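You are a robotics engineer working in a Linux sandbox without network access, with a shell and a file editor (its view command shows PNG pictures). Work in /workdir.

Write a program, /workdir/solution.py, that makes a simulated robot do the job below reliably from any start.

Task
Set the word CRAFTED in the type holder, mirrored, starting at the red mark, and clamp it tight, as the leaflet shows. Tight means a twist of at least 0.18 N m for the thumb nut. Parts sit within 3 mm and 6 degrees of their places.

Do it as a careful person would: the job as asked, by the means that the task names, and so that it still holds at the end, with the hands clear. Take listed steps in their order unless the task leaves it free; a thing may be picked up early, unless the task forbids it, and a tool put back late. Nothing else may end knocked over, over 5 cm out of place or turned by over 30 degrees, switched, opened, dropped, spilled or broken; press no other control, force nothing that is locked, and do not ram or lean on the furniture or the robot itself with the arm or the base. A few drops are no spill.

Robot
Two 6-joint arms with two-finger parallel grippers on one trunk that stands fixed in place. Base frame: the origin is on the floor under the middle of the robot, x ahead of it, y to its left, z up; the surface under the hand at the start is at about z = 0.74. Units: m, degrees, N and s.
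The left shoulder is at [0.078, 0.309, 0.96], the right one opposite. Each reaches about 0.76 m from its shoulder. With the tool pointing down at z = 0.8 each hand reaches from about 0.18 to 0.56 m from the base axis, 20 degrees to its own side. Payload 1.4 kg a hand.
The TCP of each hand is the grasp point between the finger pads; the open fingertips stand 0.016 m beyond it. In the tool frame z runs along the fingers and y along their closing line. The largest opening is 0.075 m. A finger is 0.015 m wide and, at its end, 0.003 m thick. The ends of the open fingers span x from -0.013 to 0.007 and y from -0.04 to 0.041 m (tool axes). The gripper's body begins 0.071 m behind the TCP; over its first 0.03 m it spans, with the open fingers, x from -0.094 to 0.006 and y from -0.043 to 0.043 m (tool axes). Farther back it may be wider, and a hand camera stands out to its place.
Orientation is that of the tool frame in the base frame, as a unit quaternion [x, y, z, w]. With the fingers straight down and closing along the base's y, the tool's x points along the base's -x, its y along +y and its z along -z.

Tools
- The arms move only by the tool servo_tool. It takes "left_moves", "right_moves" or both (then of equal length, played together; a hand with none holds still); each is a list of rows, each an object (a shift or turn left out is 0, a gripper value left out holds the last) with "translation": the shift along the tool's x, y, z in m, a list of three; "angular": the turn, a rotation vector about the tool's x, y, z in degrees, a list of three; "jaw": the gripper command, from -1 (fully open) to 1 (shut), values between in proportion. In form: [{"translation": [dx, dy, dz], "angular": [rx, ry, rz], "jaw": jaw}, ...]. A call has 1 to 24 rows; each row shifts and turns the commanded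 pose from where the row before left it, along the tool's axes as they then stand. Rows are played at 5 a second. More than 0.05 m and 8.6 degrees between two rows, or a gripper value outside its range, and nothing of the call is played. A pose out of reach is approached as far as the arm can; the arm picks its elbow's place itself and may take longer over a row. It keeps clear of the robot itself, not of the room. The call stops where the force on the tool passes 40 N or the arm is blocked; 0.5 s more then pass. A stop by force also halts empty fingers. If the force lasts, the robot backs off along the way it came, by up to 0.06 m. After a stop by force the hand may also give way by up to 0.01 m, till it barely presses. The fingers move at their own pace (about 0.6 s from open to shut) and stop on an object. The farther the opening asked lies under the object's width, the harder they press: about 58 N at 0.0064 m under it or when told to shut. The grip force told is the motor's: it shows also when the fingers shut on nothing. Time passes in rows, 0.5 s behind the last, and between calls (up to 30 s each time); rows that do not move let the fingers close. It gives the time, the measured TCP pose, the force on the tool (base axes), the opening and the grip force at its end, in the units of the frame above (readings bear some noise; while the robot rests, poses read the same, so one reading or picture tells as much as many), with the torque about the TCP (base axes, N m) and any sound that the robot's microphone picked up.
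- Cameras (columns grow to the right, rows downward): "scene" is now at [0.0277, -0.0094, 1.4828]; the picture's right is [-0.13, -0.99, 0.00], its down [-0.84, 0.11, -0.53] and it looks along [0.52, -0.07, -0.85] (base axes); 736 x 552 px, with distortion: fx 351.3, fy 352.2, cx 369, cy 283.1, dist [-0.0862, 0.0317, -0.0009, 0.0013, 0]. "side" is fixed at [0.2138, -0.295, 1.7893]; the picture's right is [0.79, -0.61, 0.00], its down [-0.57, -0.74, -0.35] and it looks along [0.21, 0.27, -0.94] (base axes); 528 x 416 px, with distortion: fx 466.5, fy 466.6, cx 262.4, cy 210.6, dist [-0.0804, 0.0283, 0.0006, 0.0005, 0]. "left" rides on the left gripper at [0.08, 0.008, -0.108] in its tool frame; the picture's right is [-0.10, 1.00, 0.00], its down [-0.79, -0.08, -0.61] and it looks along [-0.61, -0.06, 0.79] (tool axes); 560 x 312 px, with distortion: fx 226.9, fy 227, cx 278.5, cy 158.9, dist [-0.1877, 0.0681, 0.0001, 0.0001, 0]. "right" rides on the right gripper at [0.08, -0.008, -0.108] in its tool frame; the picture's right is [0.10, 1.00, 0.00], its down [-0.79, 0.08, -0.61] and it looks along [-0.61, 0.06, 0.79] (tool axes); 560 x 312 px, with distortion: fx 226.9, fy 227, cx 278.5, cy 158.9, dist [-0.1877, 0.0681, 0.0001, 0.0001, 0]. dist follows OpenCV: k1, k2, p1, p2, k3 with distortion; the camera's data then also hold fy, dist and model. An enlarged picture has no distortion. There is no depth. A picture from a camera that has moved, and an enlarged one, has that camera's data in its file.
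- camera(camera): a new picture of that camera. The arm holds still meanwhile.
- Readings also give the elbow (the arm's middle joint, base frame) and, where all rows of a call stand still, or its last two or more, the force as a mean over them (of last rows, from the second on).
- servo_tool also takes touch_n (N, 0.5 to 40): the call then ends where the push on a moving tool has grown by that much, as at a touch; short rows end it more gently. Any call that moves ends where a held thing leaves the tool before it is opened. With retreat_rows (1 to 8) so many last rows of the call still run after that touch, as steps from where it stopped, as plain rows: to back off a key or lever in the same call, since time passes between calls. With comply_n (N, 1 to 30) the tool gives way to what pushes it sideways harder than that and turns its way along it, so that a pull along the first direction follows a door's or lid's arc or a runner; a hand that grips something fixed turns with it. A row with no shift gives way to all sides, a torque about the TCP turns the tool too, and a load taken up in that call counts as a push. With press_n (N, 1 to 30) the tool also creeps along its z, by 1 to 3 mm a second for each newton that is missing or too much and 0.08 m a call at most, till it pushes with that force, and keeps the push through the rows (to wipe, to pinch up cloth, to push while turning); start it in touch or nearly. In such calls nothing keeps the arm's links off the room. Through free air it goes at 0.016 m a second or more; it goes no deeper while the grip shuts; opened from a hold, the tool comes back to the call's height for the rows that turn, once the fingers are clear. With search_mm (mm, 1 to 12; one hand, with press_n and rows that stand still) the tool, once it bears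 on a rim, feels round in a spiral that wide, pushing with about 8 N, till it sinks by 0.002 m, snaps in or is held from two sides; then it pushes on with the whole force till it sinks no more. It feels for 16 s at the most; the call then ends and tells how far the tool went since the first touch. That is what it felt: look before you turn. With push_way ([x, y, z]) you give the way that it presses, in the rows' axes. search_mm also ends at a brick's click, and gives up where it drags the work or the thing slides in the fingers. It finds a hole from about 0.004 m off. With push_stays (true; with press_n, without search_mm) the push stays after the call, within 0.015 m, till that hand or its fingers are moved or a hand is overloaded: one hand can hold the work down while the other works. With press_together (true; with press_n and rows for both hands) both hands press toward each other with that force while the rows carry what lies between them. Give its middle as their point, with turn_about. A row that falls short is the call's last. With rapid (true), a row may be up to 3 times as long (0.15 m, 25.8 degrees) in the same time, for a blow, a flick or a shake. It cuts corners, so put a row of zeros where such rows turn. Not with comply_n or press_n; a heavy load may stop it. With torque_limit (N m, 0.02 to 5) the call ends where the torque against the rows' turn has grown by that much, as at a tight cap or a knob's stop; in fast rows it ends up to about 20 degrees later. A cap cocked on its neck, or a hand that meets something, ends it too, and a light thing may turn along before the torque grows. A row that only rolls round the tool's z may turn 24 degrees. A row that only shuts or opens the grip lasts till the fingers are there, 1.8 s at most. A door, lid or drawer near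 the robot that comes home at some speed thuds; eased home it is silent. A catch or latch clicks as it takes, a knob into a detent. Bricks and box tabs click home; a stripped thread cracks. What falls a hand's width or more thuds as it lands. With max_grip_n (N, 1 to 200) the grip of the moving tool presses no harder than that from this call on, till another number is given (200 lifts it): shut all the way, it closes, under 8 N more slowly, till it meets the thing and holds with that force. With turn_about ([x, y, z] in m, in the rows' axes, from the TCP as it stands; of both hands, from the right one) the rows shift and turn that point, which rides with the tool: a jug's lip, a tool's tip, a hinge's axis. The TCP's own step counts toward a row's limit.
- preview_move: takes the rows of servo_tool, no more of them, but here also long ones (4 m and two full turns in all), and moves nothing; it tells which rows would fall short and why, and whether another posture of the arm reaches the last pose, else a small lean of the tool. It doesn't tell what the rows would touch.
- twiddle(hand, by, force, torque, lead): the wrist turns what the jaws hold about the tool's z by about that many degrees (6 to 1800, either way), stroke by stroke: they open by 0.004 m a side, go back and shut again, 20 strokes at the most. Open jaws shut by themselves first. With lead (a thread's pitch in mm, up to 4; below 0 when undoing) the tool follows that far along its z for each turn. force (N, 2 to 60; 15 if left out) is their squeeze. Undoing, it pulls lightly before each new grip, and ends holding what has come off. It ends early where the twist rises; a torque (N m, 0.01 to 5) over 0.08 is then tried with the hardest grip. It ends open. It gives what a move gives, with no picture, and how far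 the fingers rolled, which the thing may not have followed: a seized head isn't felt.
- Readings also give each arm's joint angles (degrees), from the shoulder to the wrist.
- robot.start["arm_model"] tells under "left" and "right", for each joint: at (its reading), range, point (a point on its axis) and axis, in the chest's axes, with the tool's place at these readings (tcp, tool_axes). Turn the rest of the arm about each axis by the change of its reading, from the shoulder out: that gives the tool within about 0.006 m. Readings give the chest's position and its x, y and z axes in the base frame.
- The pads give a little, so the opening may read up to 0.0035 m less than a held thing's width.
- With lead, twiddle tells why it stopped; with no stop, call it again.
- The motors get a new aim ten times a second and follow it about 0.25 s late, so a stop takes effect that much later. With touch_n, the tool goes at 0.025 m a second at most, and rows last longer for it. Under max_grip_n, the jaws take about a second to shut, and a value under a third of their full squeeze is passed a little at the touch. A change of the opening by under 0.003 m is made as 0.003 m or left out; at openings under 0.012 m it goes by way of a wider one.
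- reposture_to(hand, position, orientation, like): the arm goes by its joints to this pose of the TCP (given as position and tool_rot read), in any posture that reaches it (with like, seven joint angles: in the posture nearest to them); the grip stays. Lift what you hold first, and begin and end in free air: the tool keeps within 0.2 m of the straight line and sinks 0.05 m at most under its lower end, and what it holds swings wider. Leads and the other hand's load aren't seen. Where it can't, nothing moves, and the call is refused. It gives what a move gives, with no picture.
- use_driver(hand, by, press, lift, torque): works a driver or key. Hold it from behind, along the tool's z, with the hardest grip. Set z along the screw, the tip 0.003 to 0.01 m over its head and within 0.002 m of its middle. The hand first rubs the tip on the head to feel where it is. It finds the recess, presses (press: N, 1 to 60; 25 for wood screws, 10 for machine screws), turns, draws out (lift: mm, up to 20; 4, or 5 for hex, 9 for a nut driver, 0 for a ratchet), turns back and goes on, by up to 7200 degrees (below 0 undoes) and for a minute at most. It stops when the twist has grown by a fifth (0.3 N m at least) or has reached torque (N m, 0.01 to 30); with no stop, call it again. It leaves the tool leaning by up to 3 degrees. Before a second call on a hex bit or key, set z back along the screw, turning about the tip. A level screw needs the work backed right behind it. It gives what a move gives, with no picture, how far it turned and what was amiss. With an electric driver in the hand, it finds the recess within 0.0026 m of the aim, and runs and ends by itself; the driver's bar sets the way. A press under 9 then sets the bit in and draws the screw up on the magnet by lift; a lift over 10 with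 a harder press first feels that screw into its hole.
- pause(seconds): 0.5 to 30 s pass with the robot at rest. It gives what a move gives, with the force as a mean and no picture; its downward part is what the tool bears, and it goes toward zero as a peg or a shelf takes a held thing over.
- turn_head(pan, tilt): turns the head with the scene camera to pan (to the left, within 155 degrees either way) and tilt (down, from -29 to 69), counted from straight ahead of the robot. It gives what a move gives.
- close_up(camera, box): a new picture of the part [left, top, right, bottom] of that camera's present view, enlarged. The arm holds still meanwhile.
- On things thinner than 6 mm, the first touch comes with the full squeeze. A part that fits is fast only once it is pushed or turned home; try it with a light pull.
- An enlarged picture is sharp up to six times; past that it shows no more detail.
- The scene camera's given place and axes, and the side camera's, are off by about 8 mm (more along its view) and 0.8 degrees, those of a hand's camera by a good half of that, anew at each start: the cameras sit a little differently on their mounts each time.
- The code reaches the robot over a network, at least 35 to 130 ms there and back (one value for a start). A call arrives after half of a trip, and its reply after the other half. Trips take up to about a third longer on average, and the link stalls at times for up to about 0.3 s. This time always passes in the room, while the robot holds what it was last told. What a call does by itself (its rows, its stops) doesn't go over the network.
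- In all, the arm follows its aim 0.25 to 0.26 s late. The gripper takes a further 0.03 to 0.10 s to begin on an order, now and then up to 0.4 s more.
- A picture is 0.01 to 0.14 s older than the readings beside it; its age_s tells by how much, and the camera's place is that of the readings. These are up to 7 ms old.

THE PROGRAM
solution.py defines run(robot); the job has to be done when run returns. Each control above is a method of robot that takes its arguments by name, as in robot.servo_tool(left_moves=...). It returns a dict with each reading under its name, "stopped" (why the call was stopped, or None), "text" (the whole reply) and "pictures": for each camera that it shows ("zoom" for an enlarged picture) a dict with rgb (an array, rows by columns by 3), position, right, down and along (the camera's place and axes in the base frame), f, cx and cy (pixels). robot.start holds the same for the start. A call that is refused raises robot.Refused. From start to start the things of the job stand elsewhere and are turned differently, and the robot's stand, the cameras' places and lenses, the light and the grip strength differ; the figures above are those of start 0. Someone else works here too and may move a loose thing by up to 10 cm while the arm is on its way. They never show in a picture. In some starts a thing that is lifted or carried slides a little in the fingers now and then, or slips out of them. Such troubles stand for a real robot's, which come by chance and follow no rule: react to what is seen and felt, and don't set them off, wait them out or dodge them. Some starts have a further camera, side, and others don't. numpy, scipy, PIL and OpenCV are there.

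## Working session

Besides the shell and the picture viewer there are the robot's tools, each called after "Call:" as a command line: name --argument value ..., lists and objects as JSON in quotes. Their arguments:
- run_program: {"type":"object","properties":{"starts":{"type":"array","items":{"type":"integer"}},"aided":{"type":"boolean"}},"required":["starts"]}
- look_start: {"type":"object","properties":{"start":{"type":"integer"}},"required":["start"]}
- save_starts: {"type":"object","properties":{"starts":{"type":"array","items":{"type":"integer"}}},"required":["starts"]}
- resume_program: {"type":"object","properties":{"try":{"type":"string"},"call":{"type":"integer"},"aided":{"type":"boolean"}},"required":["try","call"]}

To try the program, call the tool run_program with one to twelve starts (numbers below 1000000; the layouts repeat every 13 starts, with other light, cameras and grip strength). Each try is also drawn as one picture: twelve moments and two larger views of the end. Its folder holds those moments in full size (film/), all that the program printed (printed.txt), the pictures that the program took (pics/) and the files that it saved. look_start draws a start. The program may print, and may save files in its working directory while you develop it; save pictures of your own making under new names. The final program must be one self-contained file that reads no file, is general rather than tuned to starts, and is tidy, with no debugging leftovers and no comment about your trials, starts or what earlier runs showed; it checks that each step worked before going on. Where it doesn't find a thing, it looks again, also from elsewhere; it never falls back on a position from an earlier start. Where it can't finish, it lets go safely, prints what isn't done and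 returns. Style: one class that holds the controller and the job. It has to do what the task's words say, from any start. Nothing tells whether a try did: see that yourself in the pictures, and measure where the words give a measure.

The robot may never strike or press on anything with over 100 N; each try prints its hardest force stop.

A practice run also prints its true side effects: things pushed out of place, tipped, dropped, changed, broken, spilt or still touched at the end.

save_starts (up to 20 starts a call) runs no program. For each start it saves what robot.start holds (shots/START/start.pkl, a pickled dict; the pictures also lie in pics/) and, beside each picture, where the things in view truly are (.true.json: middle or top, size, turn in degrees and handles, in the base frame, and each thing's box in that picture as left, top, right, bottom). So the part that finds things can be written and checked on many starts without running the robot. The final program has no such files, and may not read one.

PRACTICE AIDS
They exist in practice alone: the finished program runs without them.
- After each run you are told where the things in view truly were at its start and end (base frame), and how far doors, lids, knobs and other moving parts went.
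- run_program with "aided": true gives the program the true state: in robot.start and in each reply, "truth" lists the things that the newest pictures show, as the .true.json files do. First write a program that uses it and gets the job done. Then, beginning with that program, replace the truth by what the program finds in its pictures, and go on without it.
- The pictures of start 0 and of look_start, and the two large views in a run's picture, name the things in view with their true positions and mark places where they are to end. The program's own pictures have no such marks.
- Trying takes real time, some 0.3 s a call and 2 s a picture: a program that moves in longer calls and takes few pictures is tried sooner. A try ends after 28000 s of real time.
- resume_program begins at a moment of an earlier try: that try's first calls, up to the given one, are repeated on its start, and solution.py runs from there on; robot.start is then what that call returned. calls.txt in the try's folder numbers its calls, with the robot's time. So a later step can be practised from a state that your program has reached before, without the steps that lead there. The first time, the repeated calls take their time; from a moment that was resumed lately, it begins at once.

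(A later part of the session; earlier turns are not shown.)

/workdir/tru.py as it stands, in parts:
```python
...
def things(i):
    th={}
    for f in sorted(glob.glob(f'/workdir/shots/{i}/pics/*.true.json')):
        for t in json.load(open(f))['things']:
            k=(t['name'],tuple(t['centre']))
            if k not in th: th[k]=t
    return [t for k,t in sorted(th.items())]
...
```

```bash
cd /workdir; ls; cat src/a_geom.py
```

```text
base0.py
dev.py
exp.py
he.pkl
kin0.py
m1.py
m2.py
m3.py
mont.py
pics
plot.py
runs
shots
solution.py
src
start0
tru.py
vw.py
from types import SimpleNamespace as Record

import cv2
import numpy as np
from scipy.ndimage import gaussian_filter1d
from scipy.spatial import ConvexHull
from scipy.spatial.transform import Rotation

MM = 0.001
UP = np.array([0.0, 0.0, 1.0])


# ---------------------------------------------------------------- poses

def pose(p=(0, 0, 0), R=None):
    T = np.eye(4)
    T[:3, 3] = p
    if R is not None:
        T[:3, :3] = R
    return T


def turn(axis, degrees):
    axis = np.eye(3)["xyz".index(axis)] if isinstance(axis, str) else unit(axis)
    return Rotation.from_rotvec(axis * np.radians(degrees)).as_matrix()


def flat(p, yaw):
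    return pose(p, turn("z", yaw))


def inv(T):
    return pose(-T[:3, :3].T @ T[:3, 3], T[:3, :3].T)


def apply(T, points):
    return np.asarray(points, float) @ T[:3, :3].T + T[:3, 3]


def shifted(T, by):
    return pose(by) @ T


def unit(v):
    v = np.asarray(v, float)
    return v / np.maximum(np.linalg.norm(v, axis=-1, keepdims=True), 1e-12)


def wrap(degrees, period=360.0):
    return (degrees + period / 2) % period - period / 2


def heading(v):
    return float(np.degrees(np.arctan2(v[1], v[0])))


def yaw_of(T):
    return heading(T[:3, 0])


def lean_of(T):
    return float(np.degrees(np.arccos(np.clip(T[2, 2], -1, 1))))


def rotvec(R):
    return Rotation.from_matrix(R).as_rotvec()


def gap(A, B):
    """Shift (m) and turn (rad), in the base axes, that lead from pose A to pose B."""
    return np.r_[B[:3, 3] - A[:3, 3], rotvec(B[:3, :3] @ A[:3, :3].T)]


def nudged(T, twist):
    return pose(T[:3, 3] + twist[:3], Rotation.from_rotvec(twist[3:]).as_matrix() @ T[:3, :3])


def apart(A, B):
    """Distance in the table's plane between two poses or points."""
    a, b = (np.asarray(v)[:2, 3] if np.ndim(v) == 2 else np.asarray(v)[:2] for v in (A, B))
    return float(np.linalg.norm(a - b))


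# ---------------------------------------------------------------- shapes

def slab(x0, x1, y0, y1, z):
    return [(x, y, z) for x in (x0, x1) for y in (y0, y1)]


def box(x0, x1, y0, y1, z0, z1):
    return slab(x0, x1, y0, y1, z0) + slab(x0, x1, y0, y1, z1)


def ring(x, y, z, r, n=24):
    return [(x + r * np.cos(a), y + r * np.sin(a), z) for a in np.arange(n) * 2 * np.pi / n]


def loop(points):
    return [(p, q) for p, q in zip(points, list(points[1:]) + [points[0]])]


def shape(solids, marks=(), step=1.0, tones=None, creases=True):
    """A rigid thing made of convex solids (corner lists, mm), with points sampled on its edges.

    Marks are further lines on its surface. Solids of one tone show no edge where they are flush.
    """
    hulls, lines = [], []
    for corners in solids:
        hull = ConvexHull(np.array(corners, float))
        hulls.append(np.unique(hull.equations.round(6), axis=0) * [1, 1, 1, MM])
        for i, others in enumerate(hull.neighbors):
            for k, j in enumerate(others):
                if i < j and hull.equations[i, :3] @ hull.equations[j, :3] < 0.9999:
                    lines.append((*hull.points[np.delete(hull.simplices[i], k)], False))
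    lines += [(np.array(p, float), np.array(q, float), True) for p, q in marks]
    points, tangents, marked = [], [], []
    for p, q, mark in lines:
        n = int(round(np.linalg.norm(q - p) / step + 0.2 * mark))
        points += [p + (q - p) * (i + 0.5) / n for i in range(n)]
        tangents += [unit(q - p)] * n
        marked += [mark] * n
    corners = np.concatenate([np.array(c, float) for c in solids]) * MM
    return Record(hulls=hulls, tones=tones or [0] * len(hulls), corners=corners, creases=creases,
                  points=np.array(points) * MM, tangents=np.array(tangents), marked=np.array(marked))


def cast(form, T, origin, rays, margin=0.0):
    """Distance, surface normal and tone where each ray first meets the shape."""
    origin, rays = apply(inv(T), origin), rays @ T[:3, :3]
    depth, normal, tone = np.full(len(rays), np.inf), np.zeros((len(rays), 3)), np.full(len(rays), -1)
    for planes, colour in zip(form.hulls, form.tones):
        slope = rays @ planes[:, :3].T
        slope[np.abs(slope) < 1e-9] = 1e-9
        t = -(planes[:, :3] @ origin + planes[:, 3] - margin) / slope
        entries = np.where(slope < 0, t, -np.inf)
        enter, leave = entries.max(1), np.where(slope > 0, t, np.inf).min(1)
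        hit = (enter < leave) & (enter > 0) & (enter < depth)
        depth[hit], normal[hit], tone[hit] = enter[hit], planes[entries.argmax(1)[hit], :3], colour
    return depth, normal, tone


# ---------------------------------------------------------------- pictures

def camera_pose(picture):
    axes = np.column_stack([picture[k] for k in ("right", "down", "along")])
    return pose(picture["position"], Rotation.from_matrix(axes).as_matrix())


def view_of(picture, T):
    """An enlarged picture (no distortion) taken from camera pose T."""
    rgb = np.asarray(picture["rgb"], np.float32)
    soft = cv2.GaussianBlur(np.sqrt(rgb + 6), (0, 0), 0.9)
    gx, gy = (cv2.Sobel(soft, cv2.CV_32F, *order, scale=0.125) for order in ((1, 0), (0, 1)))
    grain = float(np.median(np.sqrt((gx ** 2).sum(2))))
    return Record(rgb=rgb, soft=soft, gx=gx, gy=gy, grain=grain, T=T, f=float(picture["f"]),
                  centre=np.array([picture["cx"], picture["cy"]], float), size=np.array(rgb.shape[1::-1]))


def project(view, points):
    local = apply(inv(view.T), points)
    return view.centre + view.f * local[..., :2] / np.maximum(local[..., 2:], 0.01)


def rays_of(view, pixels):
    xy = (np.asarray(pixels, float) - view.centre) / view.f
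    return unit(np.concatenate([xy, np.ones_like(xy[..., :1])], -1)) @ view.T[:3, :3].T


def on_plane(view, pixels, z):
    rays = rays_of(view, pixels)
    return view.T[:3, 3] + rays * (z - view.T[2, 3]) / rays[..., 2:]


def inside(view, pixels, border=2):
    return np.all((pixels > border) & (pixels < view.size - 1 - border), -1)


def sample(image, pixels):
    grid = np.asarray(pixels, np.float32)
    flat_grid = grid.reshape(len(grid), -1, 2)
    values = cv2.remap(image, flat_grid[..., 0], flat_grid[..., 1], cv2.INTER_LINEAR, borderMode=cv2.BORDER_REPLICATE)
    return values.reshape(grid.shape[:-1] + image.shape[2:])


def edge_pixels(view, T, points, tangents):
    """Pixels of a shape's edge points, and the edges' normals in the picture."""
    world = apply(T, points)
    pixels = project(view, world)
    along = unit(project(view, world + 1e-4 * tangents @ T[:3, :3].T) - pixels)
    return world, pixels, along[:, ::-1] * [-1, 1]


def visible_edges(view, form, T, covers=()):
    """Indices of the edge points that show in the view; covers are (shape, pose) pairs that may hide them."""
    world, pixels, normals = edge_pixels(view, T, form.points, form.tangents)
    keep = np.flatnonzero(inside(view, pixels, 4) & (apply(inv(view.T), world)[:, 2] > 0.03))
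    eye = view.T[:3, 3]
    pixels, normals, distance = pixels[keep], normals[keep], np.linalg.norm(world[keep] - eye, axis=1)
    straight = rays_of(view, pixels)
    shows = cast(form, T, eye, straight, -0.03 * MM)[0] > distance - 0.3 * MM
    for other, place in covers:
        shows &= cast(other, place, eye, straight, 0.6 * MM)[0] > distance - 2 * MM
    (d1, n1, t1), (d2, n2, t2) = (cast(form, T, eye, rays_of(view, pixels + s * normals)) for s in (-0.6, 0.6))
    step = np.abs(np.minimum(d1, 9) - np.minimum(d2, 9)) > 1.5 * MM + 6 * distance / view.f
    differs = (t1 != t2) | form.creases & (((n1 * n2).sum(1) < 0.87) & (t1 >= 0) | step)
    return keep[shows & (differs | form.marked[keep])]


def edge_strength(view, pixels, normals):
    """From 0 to 1: how clearly the picture has an edge of that direction at each pixel."""
    gx, gy = sample(view.gx, pixels), sample(view.gy, pixels)
    nx, ny = (normals[:, k].reshape((-1,) + (1,) * (gx.ndim - 1)) for k in (0, 1))
    across, along = ((gx * nx + gy * ny) ** 2).sum(-1), ((gy * nx - gx * ny) ** 2).sum(-1)
    return across / (across + 6 * along + (3.5 * view.grain + 0.04) ** 2) * inside(view, pixels, 1)


def best_shift(view, form, T, covers, reach):
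    """Slide the shape's edges over the picture by up to reach (m); gives the score and the moved pose."""
    chosen = visible_edges(view, form, T, covers)
    if len(chosen) < 12:
        return 0.0, T
    chosen = chosen[::len(chosen) // 250 + 1]
    world, pixels, normals = edge_pixels(view, T, form.points[chosen], form.tangents[chosen])
    scale = np.median(apply(inv(view.T), world)[:, 2]) / view.f
    radius = reach / scale
    offsets = np.linspace(-radius, radius, 2 * min(int(radius / 1.5) + 1, 40) + 1)
    grid = np.stack(np.meshgrid(offsets, offsets), -1)
    score = edge_strength(view, pixels[:, None, None] + grid, normals).mean(0)
    score = cv2.GaussianBlur(score.astype(np.float32), (0, 0), 0.8) * (1 - 0.08 * (grid ** 2).sum(-1) / radius ** 2)
    best = np.unravel_index(score.argmax(), score.shape)
    return float(score[best]), shifted(T, view.T[:3, :2] @ grid[best] * scale)


def edge_offsets(view, pixels, normals, reach):
    """For each edge point, how far along its normal the picture's edge lies, and how clear it is."""
    steps = np.arange(-reach - 1, reach + 1.1, 0.5)
    along = normals[:, ::-1] * [1, -1]
    line = pixels[:, None] + normals[:, None] * steps[:, None]
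    profile = sum(sample(view.soft, line + k * along[:, None]) for k in (-2, 0, 2)) / 3
    slope = np.linalg.norm(gaussian_filter1d(profile, 0.8, axis=1, order=1, mode="nearest"), axis=2) * 2
    clear = slope ** 2 / (slope ** 2 + (2.5 * view.grain + 0.03) ** 2)
    peak = (slope[:, 1:-1] >= slope[:, :-2]) & (slope[:, 1:-1] > slope[:, 2:])
    merit = peak * (clear * slope ** 0.3)[:, 1:-1] * np.exp(-0.5 * (steps[1:-1] / (0.6 * reach)) ** 2)
    rows, best = np.arange(len(pixels)), merit.argmax(1) + 1
    before, at, after = (slope[rows, best + k] for k in (-1, 0, 1))
    fine = np.clip(0.5 * (before - after) / np.minimum(before - 2 * at + after, -1e-9), -1, 1)
    return steps[best] + 0.5 * fine, clear[rows, best] * (merit.max(1) > 0)


def refine(sights, T, prior, spread, covers=(), reaches=(8, 6, 4, 3, 2, 2)):
    """Fit a rigid group to the edges in pictures; each sight is a view and its (shape, pose in the group) parts.

    prior is the expected pose and spread its uncertainty: a 6 x 6 covariance of gap(prior, T).
    """
    stiffness = np.linalg.inv(spread)
    support, count, information = 0.0, 0, stiffness
    for round_, reach in enumerate(reaches):
        if round_ % 3 == 0:
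            chosen = [(view, form, place, visible_edges(view, form, T @ place, list(covers) + [
                (other, T @ at) for other, at in parts if at is not place])) for view, parts in sights for form, place in parts]
        rows, offsets, weights = [], [], []
        for view, form, place, index in chosen:
            if len(index):
                world, pixels, normals = edge_pixels(view, T @ place, form.points[index], form.tangents[index])
                offset, clear = edge_offsets(view, pixels, normals, reach)
                depth = apply(inv(view.T), world)[:, 2:]
                pull = np.c_[normals * view.f, -((pixels - view.centre) * normals).sum(1)] / depth @ view.T[:3, :3].T
                rows.append(np.c_[pull, np.cross(world - T[:3, 3], pull)])
                offsets.append(offset)
                weights.append(clear)
        if not rows:
            break
        J, offset, clear = np.concatenate(rows), np.concatenate(offsets), np.concatenate(weights)
        twist, back = np.zeros(6), gap(T, prior)
        for scale in (1.0, 0.6, 0.4, 0.3, 0.3):
            weight = clear / (1 + ((offset - J @ twist) / (scale * reach)) ** 2) ** 2
            weight *= min(1.0, 150 / len(offset)) / (0.35 * reach) ** 2
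            information = J.T @ (J * weight[:, None]) + stiffness
            twist = np.linalg.solve(information, J.T @ (weight * offset) + stiffness @ back)
        T = nudged(T, twist)
        support, count = float((clear * np.exp(-0.5 * ((offset - J @ twist) / 0.8) ** 2)).mean()), len(offset)
    return Record(T=T, support=support, count=count, spread=np.linalg.inv(information))


def spread_of(shift, degrees):
    """Covariance of a pose from its uncertainty in place (m) and in turn, each one number or one for each base axis."""
    return np.diag(np.r_[np.broadcast_to(shift, 3), np.radians(np.broadcast_to(degrees, 3))] ** 2)
```

```bash
cd /workdir; cat base0.py; cat exp.py; cat dev.py; cat m3.py; cat tru.py
```

```text
import numpy as np, cv2, pickle
from scipy.spatial.transform import Rotation as Rot
np.set_printoptions(precision=4,suppress=True,linewidth=170)
def pose(p,R):
    T=np.eye(4);T[:3,:3]=R;T[:3,3]=p;return T
def rx(a): return Rot.from_euler('x',a,degrees=True).as_matrix()
def ry(a): return Rot.from_euler('y',a,degrees=True).as_matrix()
def rz(a): return Rot.from_euler('z',a,degrees=True).as_matrix()
DOWN=np.diag([-1.,1,-1])
def grip(p,yaw=0,tilt=0):
    return pose(p,rz(yaw)@ry(-tilt)@DOWN)
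def ik(hand,T):
    b=np.array([0.06,0.3 if hand=='left' else -0.3,0.96])
    x,y,z=T[:3,:3].T
    W=T[:3,3]-0.1663*z-0.044*x-b
    az=np.arctan2(W[1],W[0]); e=np.array([np.cos(az),np.sin(az),0]); n=np.array([-np.sin(az),np.cos(az),0])
    side=np.arcsin(np.clip(z@n,-1,1)); pit=np.arctan2(-z[2],z@e)
    r=np.hypot(W[0],W[1])-0.02-0.074*np.cos(pit); h=W[2]+0.074*np.sin(pit)
    d=np.hypot(r,h); a,c=0.264,0.2523
    ext=d/(a+c)
    ce=np.clip((d*d-a*a-c*c)/(2*a*c),-1,1); el=np.arccos(ce)
    q2=np.arctan2(r,h)-np.arctan2(c*np.sin(el),a+c*np.cos(el))
    q3=el+np.radians(13.76)
    q4=pit-(q2+q3-np.pi/2)
    x0=-np.sin(pit)*e-np.cos(pit)*np.array([0,0,1.])
    roll=np.arctan2(np.cross(x0,x)@z,x0@x)
    return np.degrees([az,q2,q3,q4,side,roll]),ext
class B:
    def __init__(s,robot):
        s.r=robot; s.last=robot.start; s.cmd={h:s.T(h) for h in ('left','right')}; s.log=[]
    def T(s,h): return pose(s.last[h+'_position'],Rot.from_quat(s.last[h+'_tool_rot']).as_matrix())
    def call(s,name,**k):
        r=getattr(s.r,name)(**k)
        if 'left_position' in r: s.last=r
        return r
    def rows(s,A,Bt,step=0.03,ang=8.0,jaw=None,nmin=1):
        rv=Rot.from_matrix(A[:3,:3].T@Bt[:3,:3]).as_rotvec(); d=Bt[:3,3]-A[:3,3]
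        n=int(max(nmin,np.ceil(np.linalg.norm(d)/step),np.ceil(np.degrees(np.linalg.norm(rv))/ang)))
        out=[]
        for i in range(n):
            R=A[:3,:3]@Rot.from_rotvec(rv*i/n).as_matrix()
            row={'translation':(R.T@d/n).tolist(),'angular':np.degrees(rv/n).tolist()}
            if jaw is not None: row['jaw']=jaw
            out.append(row)
        return out
    def move(s,h,Tt,step=0.03,ang=8.0,jaw=None,frm=None,hold=0,**k):
        rows=s.rows(s.cmd[h] if frm is None else frm,Tt,step,ang,jaw)+[{} if jaw is None else {'jaw':jaw}]*hold
        for i in range(0,len(rows),24):
            r=s.call('servo_tool',**{h+'_moves':rows[i:i+24]},**k)
            if r['stopped']: print('stopped',r['stopped']); break
        s.cmd[h]=Tt
        return r
    def err(s,h,Tt=None):
        Tt=s.cmd[h] if Tt is None else Tt
        T=s.T(h); return np.round(np.r_[(T[:3,3]-Tt[:3,3])*1e3,np.degrees(Rot.from_matrix(T[:3,:3]@Tt[:3,:3].T).as_rotvec())],2)
    def shot(s,cam,box=None,tag=''):
        r=s.r.camera(camera=cam) if box is None else s.r.close_up(camera=cam,box=[float(b) for b in box])
        p=r['pictures'][cam if box is None else 'zoom']
        s.log.append(dict(tag=tag,cam=cam,box=box,pic=p,read={k:v for k,v in s.last.items() if k not in('pictures','arm_model')},truth=r.get('truth')))
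        return p
    def save(s): pickle.dump(s.log,open('log.pkl','wb'))
def fk(hand,q):
    az,q2,q3,q4,side,roll=np.radians(q)
    b=np.array([0.06,0.3 if hand=='left' else -0.3,0.96])
    e=np.array([np.cos(az),np.sin(az),0]); n=np.array([-np.sin(az),np.cos(az),0]); up=np.array([0,0,1.])
    a3=q2+q3-np.radians(13.76); pit=q2+q3-np.pi/2+q4
    d=np.cos(pit)*e-np.sin(pit)*up; x0=-np.sin(pit)*e-np.cos(pit)*up
    W=b+(0.02+0.264*np.sin(q2)+0.2523*np.sin(a3))*e+(0.264*np.cos(q2)+0.2523*np.cos(a3))*up+0.074*d
    z=np.cos(side)*d+np.sin(side)*n; x=np.cos(roll)*x0+np.sin(roll)*np.cross(z,x0)
    return pose(W+0.1663*z+0.044*x,np.c_[x,np.cross(z,x),z])
def cam_of(h,T):
    s=1 if h=='left' else -1
    return T[:3,3]+T[:3,:3]@[0.08,0.008*s,-0.108]
def zoom_at(b,cam,P,z=6,tag=''):
    p=b.ref[cam]
    d=np.array(P)-p['position']; x=d@p['right']/(d@p['along']); y=d@p['down']/(d@p['along'])
    r2=x*x+y*y; k=1+p['dist'][0]*r2+p['dist'][1]*r2*r2
    u,v=p['cx']+p['f']*x*k,p['cy']+p['fy']*y*k
    H,W=p['rgb'].shape[:2]; w,hh=W/z/2,H/z/2
    u=np.clip(u,w,W-w);v=np.clip(v,hh,H-hh)
    return b.shot(cam,[u-w,v-hh,u+w,v+hh],tag)
def jrows(b,h,qs,jaw=None,**k):
    rows=[];A=b.cmd[h]
    for q in qs:
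        T=fk(h,q); rows+=b.rows(A,T,0.045,8.5,jaw); A=T
    for i in range(0,len(rows),24):
        r=b.call('servo_tool',**{h+'_moves':rows[i:i+24]},**k)
        if r['stopped']: print('stopped',r['stopped'])
    b.cmd[h]=A
def jgo(b,h,q,jaw=None):
    q0=ik(h,b.cmd[h])[0]; n=int(np.abs(q-q0).max()/5)+1
    jrows(b,h,[q0+(q-q0)*(i+1)/n for i in range(n)],jaw)
def qread(b,h): return ik(h,b.T(h))[0]
def run(robot):
    b=B(robot); b.ref={}
    hc=np.array([t for t in robot.start['truth'] if t['name']=='type holder'][0]['centre'])
    rng=np.random.default_rng(1); rec=[]
    for h,sg in(('right',-1),('left',1)):
        o='left' if h=='right' else 'right'
        b.move(o,grip([0.28,-sg*0.40,0.96]))
        b.move(h,grip([0.33,sg*0.2,0.86],0,-8),hold=1)
        for j in(-1,0,0.6,1):
            b.move(h,b.cmd[h],jaw=j,hold=3); b.shot(h,[192,102,368,200],tag='f')
        b.move(h,b.cmd[h],jaw=-1)
        k=0
        for p,yaw,t in [([-0.02,sg*0.06,0.85],0,25),([0,sg*0.08,0.84],-sg*90,30),([-0.06,sg*0.10,0.88],-sg*45,10),([-0.10,sg*0.13,0.86],sg*45,0),([-0.12,sg*0.10,0.84],0,0),([-0.02,sg*0.12,0.85],-sg*100,15),([-0.04,sg*0.03,0.9],-sg*30,40)]:
            T=grip([hc[0]+p[0],hc[1]+p[1],p[2]],yaw,t); q,e=ik(h,T)
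            if e>0.97 or abs(q[5])>110: print('skip',q,e); continue
            jgo(b,h,q); k+=1
            for rep in range(8 if k<3 else 2):
                s=np.array([1,1,1,-1,1,1.]); 
                if rep%2: s*=[-1,1,1,1,-1,-1]
                n=(2,2,4,4,8,8,16,16)[rep] if k<3 else 5
                for again in range(3 if k<3 else 1):
                    qq=q+rng.normal(0,0.15,6)
                    D=s*[2.2,6,3.5,5,4,3.5]
                    jrows(b,h,[qq-D]*2+[qq-D*(1-(i+1)/n) for i in range(n)])
                    rec.append(np.r_[sg,k,n,s,qq,qread(b,h)])
                if rep<2: b.shot(h,[50,0,510,256],tag='h'); b.log[-1]['s']=s
        T=grip([0.3,sg*0.3,0.93]); t0=b.last['t']
        r=b.call('reposture_to',hand=h,position=T[:3,3].tolist(),orientation=Rot.from_matrix(T[:3,:3]).as_quat().tolist()); b.cmd[h]=T
        print('rep',b.last['t']-t0,b.err(h),r['stopped'],r['text'][-200:]); b.move(h,T); print(b.err(h),b.last[h+'_ft_force'])
        r=b.call('reposture_to',hand=h,position=T[:3,3].tolist(),orientation=Rot.from_matrix(T[:3,:3]).as_quat().tolist()); print(b.err(h))
    np.save('rec.npy',np.array(rec))
    b.save()
import sys,pickle,glob,json,time
sys.path.insert(0,'/workdir/src')
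from a_geom import *
from plot import grid,plot
np.set_printoptions(precision=4,suppress=True,linewidth=170)
def draw(view,parts,T,covers=(),im=None,col=(255,0,255),z=1):
    if im is None: im=cv2.resize(view.rgb[:,:,::-1].astype(np.uint8),None,fx=z,fy=z,interpolation=cv2.INTER_CUBIC).copy()
    for form,place in parts:
        idx=visible_edges(view,form,T@place,covers)
        for p in project(view,apply(T@place,form.points[idx])):
            cv2.circle(im,(int(((p[0]+.5)*z-.5)*16),int(((p[1]+.5)*z-.5)*16)),10,col,-1,cv2.LINE_AA,4)
    return im
def shapefit(make,par,groups,iters=4,reach=3):
    """groups: list of dict(views,T,covers,prior,spread,kw)"""
    from scipy.spatial import cKDTree
    keys=list(par)
    for it in range(iters):
        A=np.eye(len(keys))*0.5;bb=np.zeros(len(keys))
        for g in groups:
            kw=g.get('kw',{})
            form=make(**par,**kw)
            kws=g.get('kws',[kw]*len(g['views']))
            r=refine([(v,[(make(**par,**k),np.eye(4))]) for v,k in zip(g['views'],kws)],g['T'],g['T'],g['spread'],g.get('covers',()),reaches=(4,3,2,2)); g['T']=T=r.T; g['support']=r.support
            Js=[];o=[];w=[]
            for view,kw in zip(g['views'],kws):
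                form=make(**par,**kw)
                D=[]
                for k in keys:
                    f2=make(**{**par,k:par[k]+0.01},**kw)
                    d,i=cKDTree(np.c_[f2.points,np.abs(f2.tangents)*1e-4]).query(np.c_[form.points,np.abs(form.tangents)*1e-4])
                    dd=(f2.points[i]-form.points)/0.01; dd[d>5e-5]=0; D.append(dd)
                D=np.array(D)
                idx=visible_edges(view,form,T,g.get('covers',()))
                if not len(idx): continue
                world,pix,nor=edge_pixels(view,T,form.points[idx],form.tangents[idx])
                off,cl=edge_offsets(view,pix,nor,reach)
                depth=apply(inv(view.T),world)[:,2:]
                pull=np.c_[nor*view.f,-((pix-view.centre)*nor).sum(1)]/depth@view.T[:3,:3].T
                Js.append(np.c_[pull,np.cross(world-T[:3,3],pull),np.einsum('kni,ni->nk',D[:,idx]@T[:3,:3].T,pull)]);o.append(off);w.append(cl/(1+(off/(0.4*reach))**2))
            J=np.concatenate(Js);o=np.concatenate(o);w=np.concatenate(w)
            H=J.T@(J*w[:,None]);gv=J.T@(w*o); Hp=np.linalg.inv(H[:6,:6]+np.linalg.inv(g['spread']))
            A+=H[6:,6:]-H[6:,:6]@Hp@H[:6,6:]; bb+=gv[6:]-H[6:,:6]@Hp@gv[:6]
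        d=np.linalg.solve(A,bb)
        par={k:par[k]+d[i] for i,k in enumerate(keys)}
    print({k:(round(float(par[k]),2),round(float(np.sqrt(np.linalg.inv(A)[i,i])),2)) for i,k in enumerate(keys)},[round(g['support'],2) for g in groups])
    return par

def tool(l,h): return pose(l['read'][h+'_position'],Rotation.from_quat(l['read'][h+'_tool_rot']).as_matrix())
from dev import *
def fingers(g=38,X1=6.5,X0=4.8,Z0=15,XB=-6,ZB=15.5,XM=-34,T0=2.4,T1=6.6,ZK=-13,G0=0,G1=0.5,GM=0.5,T2=13,X2=6.5,G2=1.5,XE=-50):
    sol=[]
    for s in(-1,1):
        y=g/2
        def st(x,z,a,t): return [(x,s*(y+a),z),(x,s*(y+t),z)]
        sol.append(st(X0,Z0,G0,T0)+st(0,16.5,G0,T0)+st(XB,ZB,G0,T0)+st(XM,ZK,G1,T1)+st(X1,ZK,G1,T1))
        sol.append(st(XM,ZK,G1,T1)+st(X1,ZK,G1,T1)+st(X2,-30,G2,T2)+st(XE,-30,G2,T2))
    f=shape(sol,step=0.7,creases=False); k=f.points[:,2]>-0.029
    f.points,f.tangents,f.marked=f.points[k],f.tangents[k],f.marked[k]
    return f
if __name__=='__main__':
    I=np.eye(4); groups=[]
    for st in(0,1,7):
        log=pickle.load(open(f'runs/006_start{st}/log.pkl','rb'))
        for h in('right','left'):
            L=[l for l in log if l['tag']=='f' and l['cam']==h][:3]
            vs=[view_of(l['pic'],inv(tool(l,h))@camera_pose(l['pic'])) for l in L]; gs=[l['read'][h+'_gripper_width']*1e3 for l in L]
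            best=None
            for dz in(-8,-4,0,4,8):
                s,T=best_shift(vs[0],fingers(gs[0]),pose(vs[0].T[:3,2]*dz*MM),(),0.012)
                r=refine([(v,[(fingers(g),I)]) for v,g in zip(vs,gs)],T,I,spread_of(0.01,0.4),reaches=(10,8,6,6,4,4,3,2,2))
                if best is None or r.support>best.support: best=r
            groups.append(dict(views=vs,T=best.T,spread=spread_of(0.01,0.1),kws=[dict(g=g) for g in gs])); groups[-1]['T'][:3,:3]=np.eye(3)
    par=dict(XB=-6,XM=-32,T0=2.6,T1=6.6,ZK=-13,G0=0,G1=0.5,T2=14,G2=1.5,ZB=15.5)
    par=shapefit(fingers,par,groups,3,6);par=shapefit(fingers,par,groups,8,3);par=shapefit(fingers,par,groups,4,3)
    ims=[]
    for g in groups:
        gg=gap(I,g['T']);print(gg[:3]*1e3,np.degrees(gg[3:]),g['views'][0].T[:3,3])
    for g in groups[:2]:
        for v,k in zip(g['views'],g['kws']):
            v.rgb=255*(v.rgb/255)**0.6
            ims.append(draw(v,[(fingers(**k,**par),I)],g['T'],z=1.5))
    grid(ims[:4],2,'pics/m.png')
    pickle.dump([g['T'] for g in groups],open('he.pkl','wb'))
import json,glob,pickle
def things(i):
    th={}
    for f in sorted(glob.glob(f'/workdir/shots/{i}/pics/*.true.json')):
        for t in json.load(open(f))['things']:
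            k=(t['name'],tuple(t['centre']))
            if k not in th: th[k]=t
    return [t for k,t in sorted(th.items())]
if __name__=='__main__':
  for i in range(7,13):
    d=pickle.load(open(f'shots/{i}/start.pkl','rb'))
    print('---',i,list(d['pictures']))
    print('; '.join(f"{t['name'].replace('brass letter ','')} {t['centre']} y{t.get('yaw')} t{t.get('tilt')}" for t in things(i) if 'duster' not in t['name']))
```

```bash
cd /workdir; cat m1.py; cat m2.py; cat plot.py; cat vw.py; cat mont.py; python3 -c "
from tru import *
for t in things(2): print(t)
"; ls start0 start0/pics
```

```text
from dev import *
from vw import loadpic
def holder(W=30,H=18,SL=58,SW=10.3,CH=1.0,SD=6,SX=97.5,SR=3,ST=36,RX0=44,RX1=62,RY0=-31,RY1=-21,RZ=18.5,BH=6):
    L=115
    sol=[box(-L,L,-W,W,0,SD),box(-L,-SL,-W,W,SD,H),box(SL,L,-W,W,SD,H)]
    for s in(-1,1):
        sol.append([(x,s*y,z) for x in(-SL,SL) for y,z in((SW,SD),(SW,H-CH),(SW+CH,H),(W,H),(W,SD))])
    for s in(-1,1):
        sol.append(ring(s*SX,0,H,SR,16)+ring(s*SX,0,ST-0.6,SR,16)+ring(s*SX,0,ST,SR-0.6,16))
    sol.append(box(RX0,RX1,RY0,RY1,0,RZ))
    return shape(sol,step=1.5,tones=[0]*5+[1,1,2])
if __name__=='__main__':
    log=pickle.load(open('runs/004_start2/log.pkl','rb'))
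    T0=flat([0.503,0.021,0.74],-91); form=holder(); I=np.eye(4)
    groups=[];ims=[]
    for tag in('v0','v1','v2','v3'):
        L=[l for l in log if l['tag']==tag and l['box'] is not None]
        views=[view_of(l['pic'],camera_pose(l['pic'])) for l in L]
        t=time.time();best=None
        for ax in 'xyz':
          for a in(-3,0,3):
            C=views[0].T; E=pose(C[:3,3])@pose(R=turn(ax,a))@pose(-C[:3,3])
            s,T=best_shift(views[0],form,E@T0,(),0.03)
            r=refine(views[:1],[(form,I)],T,T0,spread_of(0.02,5),reaches=(10,8,6,6,4,4,3,2,2))
            if best is None or r.support>best.support: best=r
        r=refine(views,[(form,I)],best.T,T0,spread_of(0.02,5))
        g=gap(T0,r.T);print(tag,time.time()-t,r.support,g[:3]*1e3,np.degrees(g[3:]))
        groups.append(dict(views=views,T=r.T,spread=spread_of(0.02,5)))
    p=loadpic('runs/002_start2/pics/008_zoom.png'); v=view_of(p,camera_pose(p))
    s,T=best_shift(v,form,T0,(),0.02); r=refine([v],[(form,I)],T,T0,spread_of(0.02,2)); g=gap(T0,r.T);print(s,r.support,g[:3]*1e3,np.degrees(g[3:]))
    groups.append(dict(views=[v],T=r.T,spread=spread_of(0.02,5)))
    par=dict(W=30,H=18,SL=58,SW=10.3,CH=1.0,SD=6,SX=97.5,SR=3,ST=36,RX0=44,RX1=62,RY0=-31,RY1=-21,RZ=18.5)
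    par=shapefit(holder,par,groups,5,6); par=shapefit(holder,par,groups,4,3)
    form=holder(**par)
    for g in groups:
        for v in g['views']: ims.append(draw(v,[(form,I)],g['T']))
    grid(ims[:9],3,'pics/m.png')
from dev import *
from vw import loadpic
from m1 import holder
def letter(w=15,D=10,B=8,HF=12,HB=27.5,C1=0.8,C2=0.8,DW=0.0):
    x=w/2+DW
    return shape([slab(-x+C1,x-C1,-D+C1,D-C1,0)+slab(-x,x,-D,D,C1)+slab(-x,x,-D,D,HF),
                  slab(-x,x,-B,B,HF)+slab(-x,x,-B,B,HB-C2)+slab(-x+C2,x-C2,-B+C2,B-C2,HB)],step=0.7)
def search(view,form,T0,reach=0.015,covers=(),angs=(-4,0,4),sp=spread_of(0.01,4)):
    best=None
    for ax in 'yz':
        for a in angs:
            s,T=best_shift(view,form,pose(T0[:3,3],turn(ax,a)@T0[:3,:3]),covers,reach)
            r=refine([view],[(form,np.eye(4))],T,T,sp,covers,reaches=(8,6,6,4,4,3,2,2))
            if best is None or r.support>best.support: best=r
    return best
if __name__=='__main__':
    log=pickle.load(open('runs/004_start2/log.pkl','rb'));I=np.eye(4)
    groups=[]
    for tag in('v0','v1','v2','v3'):
        L=[l for l in log if l['tag']==tag and l['box'] is not None]
        views=[view_of(l['pic'],camera_pose(l['pic'])) for l in L]
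        T0=pose([0.502,0.019,0.731],turn('y',3)@turn('z',-88.2)); form=holder(H=20,SD=8,SX=97.7,SL=58.3,RZ=21,RY0=-32,ST=35)
        s,T=best_shift(views[0],form,T0,(),0.02)
        r=refine(views,[(form,I)],T,T0,spread_of(0.02,5),reaches=(10,8,6,6,4,4,3,2,2))
        groups.append(dict(views=views,T=r.T,spread=spread_of(0.02,5)))
    par=dict(W=30,H=20,SL=58.3,SW=10.3,CH=1.0,SD=8,SX=97.7,SR=3,ST=35,RX0=44,RX1=62,RY0=-32,RY1=-21,RZ=21)
    par=shapefit(holder,par,groups,4,3)
    L=[l for l in log if l['tag'] in('l0','l1','l2','l3') and l['box'] is not None]
    info=[(15,[0.519,0.34,0.746],-93),(13,[0.485,0.327,0.746],22),(16,[0.512,0.278,0.746],-102),(13,[0.459,0.285,0.746],81),(14,[0.498,0.18,0.746],-8),(16,[0.573,0.21,0.746],172),(12,[0.563,0.14,0.74],61)]
    groups=[];ims=[]
    for k,l in enumerate(L):
        v=view_of(l['pic'],camera_pose(l['pic']))
        if k<7: w,p,yaw=info[k]; T0=flat(p,yaw)
        else:
            w=17; R=turn('z',-12+180)@turn('y',90); T0=pose(np.array([0.404,0.225,0.748])-R@[0,0,0.015],R)
            best=None
            for a in range(-40,41,10):
                R=turn('z',a+180)@turn('y',90); r=search(v,letter(w),pose(np.array([0.404,0.225,0.748])-R@[0,0,0.015],R),angs=(0,))
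                if best is None or r.support>best.support: best=r
            T0=best.T
        r=search(v,letter(w),T0); g=gap(T0,r.T); print(k,r.support,g[:3]*1e3,np.degrees(g[3:]))
        groups.append(dict(views=[v],T=r.T,spread=spread_of(0.02,5),kw=dict(w=w)))
    par=dict(B=8,HF=12,HB=27.5,C1=0.8,C2=0.8)
    par=shapefit(letter,par,groups,4,5);par=shapefit(letter,par,groups,4,3)
    for g in groups:
        v=g['views'][0]; im=draw(v,[(letter(**g['kw'],**par),I)],g['T'],z=2); c=(project(v,apply(g['T'],[0,0,0.015]))*2).astype(int)
        im=cv2.copyMakeBorder(im,220,220,220,220,0); ims.append(im[c[1]:c[1]+440,c[0]:c[0]+440])
    grid(ims,3,'pics/m.png')
import numpy as np, cv2
def plot(series,W=420,H=300,title='',dots=True):
    im=np.full((H,W,3),255,np.uint8)
    X=np.concatenate([np.asarray(s[0],float) for s in series]);Y=np.concatenate([np.asarray(s[1],float) for s in series])
    x0,x1,y0,y1=X.min(),X.max()+1e-9,Y.min(),Y.max()+1e-9
    cols=[(200,0,0),(0,0,220),(0,150,0),(0,150,200),(150,0,150),(0,0,0)]
    for k,(x,y) in enumerate(series):
        P=np.c_[45+(np.asarray(x)-x0)/(x1-x0)*(W-55),H-20-(np.asarray(y)-y0)/(y1-y0)*(H-40)].astype(np.int32)
        cv2.polylines(im,[P],False,cols[k%6],1,cv2.LINE_AA)
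        if dots:
            for p in P: cv2.circle(im,tuple(map(int,p)),2,cols[k%6],-1)
    for t,p in ((f'{y1:.2f}',(0,25)),(f'{y0:.2f}',(0,H-20)),(f'{x0:.2f}',(40,H-4)),(f'{x1:.2f}',(W-50,H-4)),(title,(80,14))):
        cv2.putText(im,t,p,0,0.4,(0,0,0),1,cv2.LINE_AA)
    return im
def grid(ims,cols,out=None):
    H=max(i.shape[0] for i in ims);W=max(i.shape[1] for i in ims)
    rows=(len(ims)+cols-1)//cols; m=np.zeros((rows*H,cols*W,3),np.uint8)
    for j,i in enumerate(ims):
        if i.ndim==2: i=np.dstack([i]*3)
        m[j//cols*H:j//cols*H+i.shape[0],j%cols*W:j%cols*W+i.shape[1]]=i
    if out: cv2.imwrite(out,m)
    return m
import numpy as np, cv2, json
from scipy.spatial.transform import Rotation as Rot
np.set_printoptions(precision=4,suppress=True,linewidth=170)
def loadpic(path):
    d=json.load(open(path[:-4]+'.json')); d['rgb']=cv2.imread(path)[:,:,::-1].copy()
    for k in ('position','right','down','along'): d[k]=np.array(d[k])
    return d
def proj(p,P):
    d=np.asarray(P)-p['position']; z=d@p['along']
    return np.stack([p['cx']+p['f']*(d@p['right'])/z,p['cy']+p['f']*(d@p['down'])/z],-1)
def back(p,uv,z):
    uv=np.asarray(uv,float)
    r=p['along']+(uv[...,:1]-p['cx'])/p['f']*p['right']+(uv[...,1:]-p['cy'])/p['f']*p['down']
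    return p['position']+r*((z-p['position'][2])/r[...,2:])
import sys
from PIL import Image, ImageDraw
def mont(files,out,cols=2,scale=1.0,label=True):
    ims=[Image.open(f).convert('RGB') for f in files]
    ims=[im.resize((int(im.width*scale),int(im.height*scale)),Image.LANCZOS) if scale!=1 else im for im in ims]
    W=max(i.width for i in ims);H=max(i.height for i in ims)
    rows=(len(ims)+cols-1)//cols
    m=Image.new('RGB',(W*cols,H*rows))
    for j,im in enumerate(ims):
        if label: ImageDraw.Draw(im).text((3,3),files[j].split('/')[-1],fill=(255,0,255))
        m.paste(im,((j%cols)*W,(j//cols)*H))
    m.save(out)
if __name__=='__main__':
    mont(sys.argv[4:],sys.argv[1],int(sys.argv[2]),float(sys.argv[3]))
{'name': 'blank spacer', 'centre': [0.566, -0.086, 0.752], 'size': [0.012, 0.02, 0.025], 'yaw': -63.0, 'tilt': 0, 'foot_top_z': [0.74, 0.765], 'box': [52, 208, 70, 219]}
{'name': 'brass letter a', 'centre': [0.404, 0.225, 0.748], 'size': [0.017, 0.02, 0.03], 'yaw': -109.0, 'tilt': 90, 'foot_top_z': [0.74, 0.757], 'box': [137, 155, 152, 172]}
{'name': 'brass letter c', 'centre': [0.519, 0.34, 0.761], 'size': [0.015, 0.02, 0.03], 'yaw': -93.0, 'tilt': 0, 'foot_top_z': [0.746, 0.776]}
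{'name': 'brass letter d', 'centre': [0.573, 0.21, 0.761], 'size': [0.016, 0.02, 0.03], 'yaw': 172.0, 'tilt': 0, 'foot_top_z': [0.746, 0.776]}
{'name': 'brass letter e', 'centre': [0.485, 0.327, 0.761], 'size': [0.013, 0.02, 0.03], 'yaw': 22.0, 'tilt': 0, 'foot_top_z': [0.746, 0.776]}
{'name': 'brass letter f', 'centre': [0.563, 0.14, 0.755], 'size': [0.012, 0.02, 0.03], 'yaw': 61.0, 'tilt': 0, 'foot_top_z': [0.74, 0.77], 'box': [134, 208, 144, 224]}
{'name': 'brass letter g', 'centre': [0.512, 0.278, 0.761], 'size': [0.016, 0.02, 0.03], 'yaw': -102.0, 'tilt': 0, 'foot_top_z': [0.746, 0.776]}
{'name': 'brass letter p', 'centre': [0.459, 0.285, 0.761], 'size': [0.013, 0.02, 0.03], 'yaw': 81.0, 'tilt': 0, 'foot_top_z': [0.746, 0.776], 'box': [174, 179, 186, 196]}
{'name': 'brass letter r', 'centre': [0.691, 0.289, 0.755], 'size': [0.015, 0.02, 0.03], 'yaw': -115.0, 'tilt': 0, 'foot_top_z': [0.74, 0.77]}
{'name': 'brass letter t', 'centre': [0.498, 0.18, 0.761], 'size': [0.014, 0.02, 0.03], 'yaw': -8.0, 'tilt': 0, 'foot_top_z': [0.746, 0.776], 'box': [134, 193, 149, 208]}
{'name': 'clamp plate', 'centre': [0.575, -0.235, 0.756], 'size': [0.224, 0.038, 0.004], 'yaw': -90.0, 'tilt': 0, 'foot_top_z': [0.754, 0.758], 'box': [-23, 212, 54, 225]}
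{'name': 'clamp plate board', 'centre': [0.54, -0.235, 0.747], 'size': [0.24, 0.14, 0.014], 'yaw': -90.0, 'tilt': 0, 'foot_top_z': [0.74, 0.754], 'box': [-23, 184, 66, 224]}
{'name': 'thumb nut', 'centre': [0.43, -0.024, 0.745], 'size': [0.026, 0.026, 0.011], 'yaw': 42.0, 'tilt': 0, 'foot_top_z': [0.74, 0.751], 'box': [38, 166, 57, 178]}
{'name': 'thumb nut', 'centre': [0.505, -0.23, 0.751], 'size': [0.026, 0.026, 0.011], 'yaw': 90.0, 'tilt': 0, 'foot_top_z': [0.746, 0.757]}
{'name': 'type holder', 'centre': [0.503, 0.021, 0.758], 'size': [0.23, 0.062, 0.036], 'yaw': -91.0, 'tilt': 0, 'foot_top_z': [0.74, 0.776], 'box': [24, 185, 134, 210]}
{'name': 'yellow duster', 'centre': [0.541, 0.534, 0.75], 'corners': [[0.437, 0.636, 0.743], [0.431, 0.46, 0.741], [0.682, 0.457, 0.741], [0.616, 0.642, 0.741]], 'top_z': 0.77, 'own_corners': [[0.682, 0.457, 0.741], [0.616, 0.642, 0.741], [0.437, 0.636, 0.743], [0.431, 0.46, 0.741]], 'lies_open': 0.58, 'box': [265, 166, 347, 244]}
start0:
pics

start0/pics:
000_left.json
000_left.png
000_right.json
000_right.png
000_scene.json
000_scene.png
000_side.json
000_side.png
```

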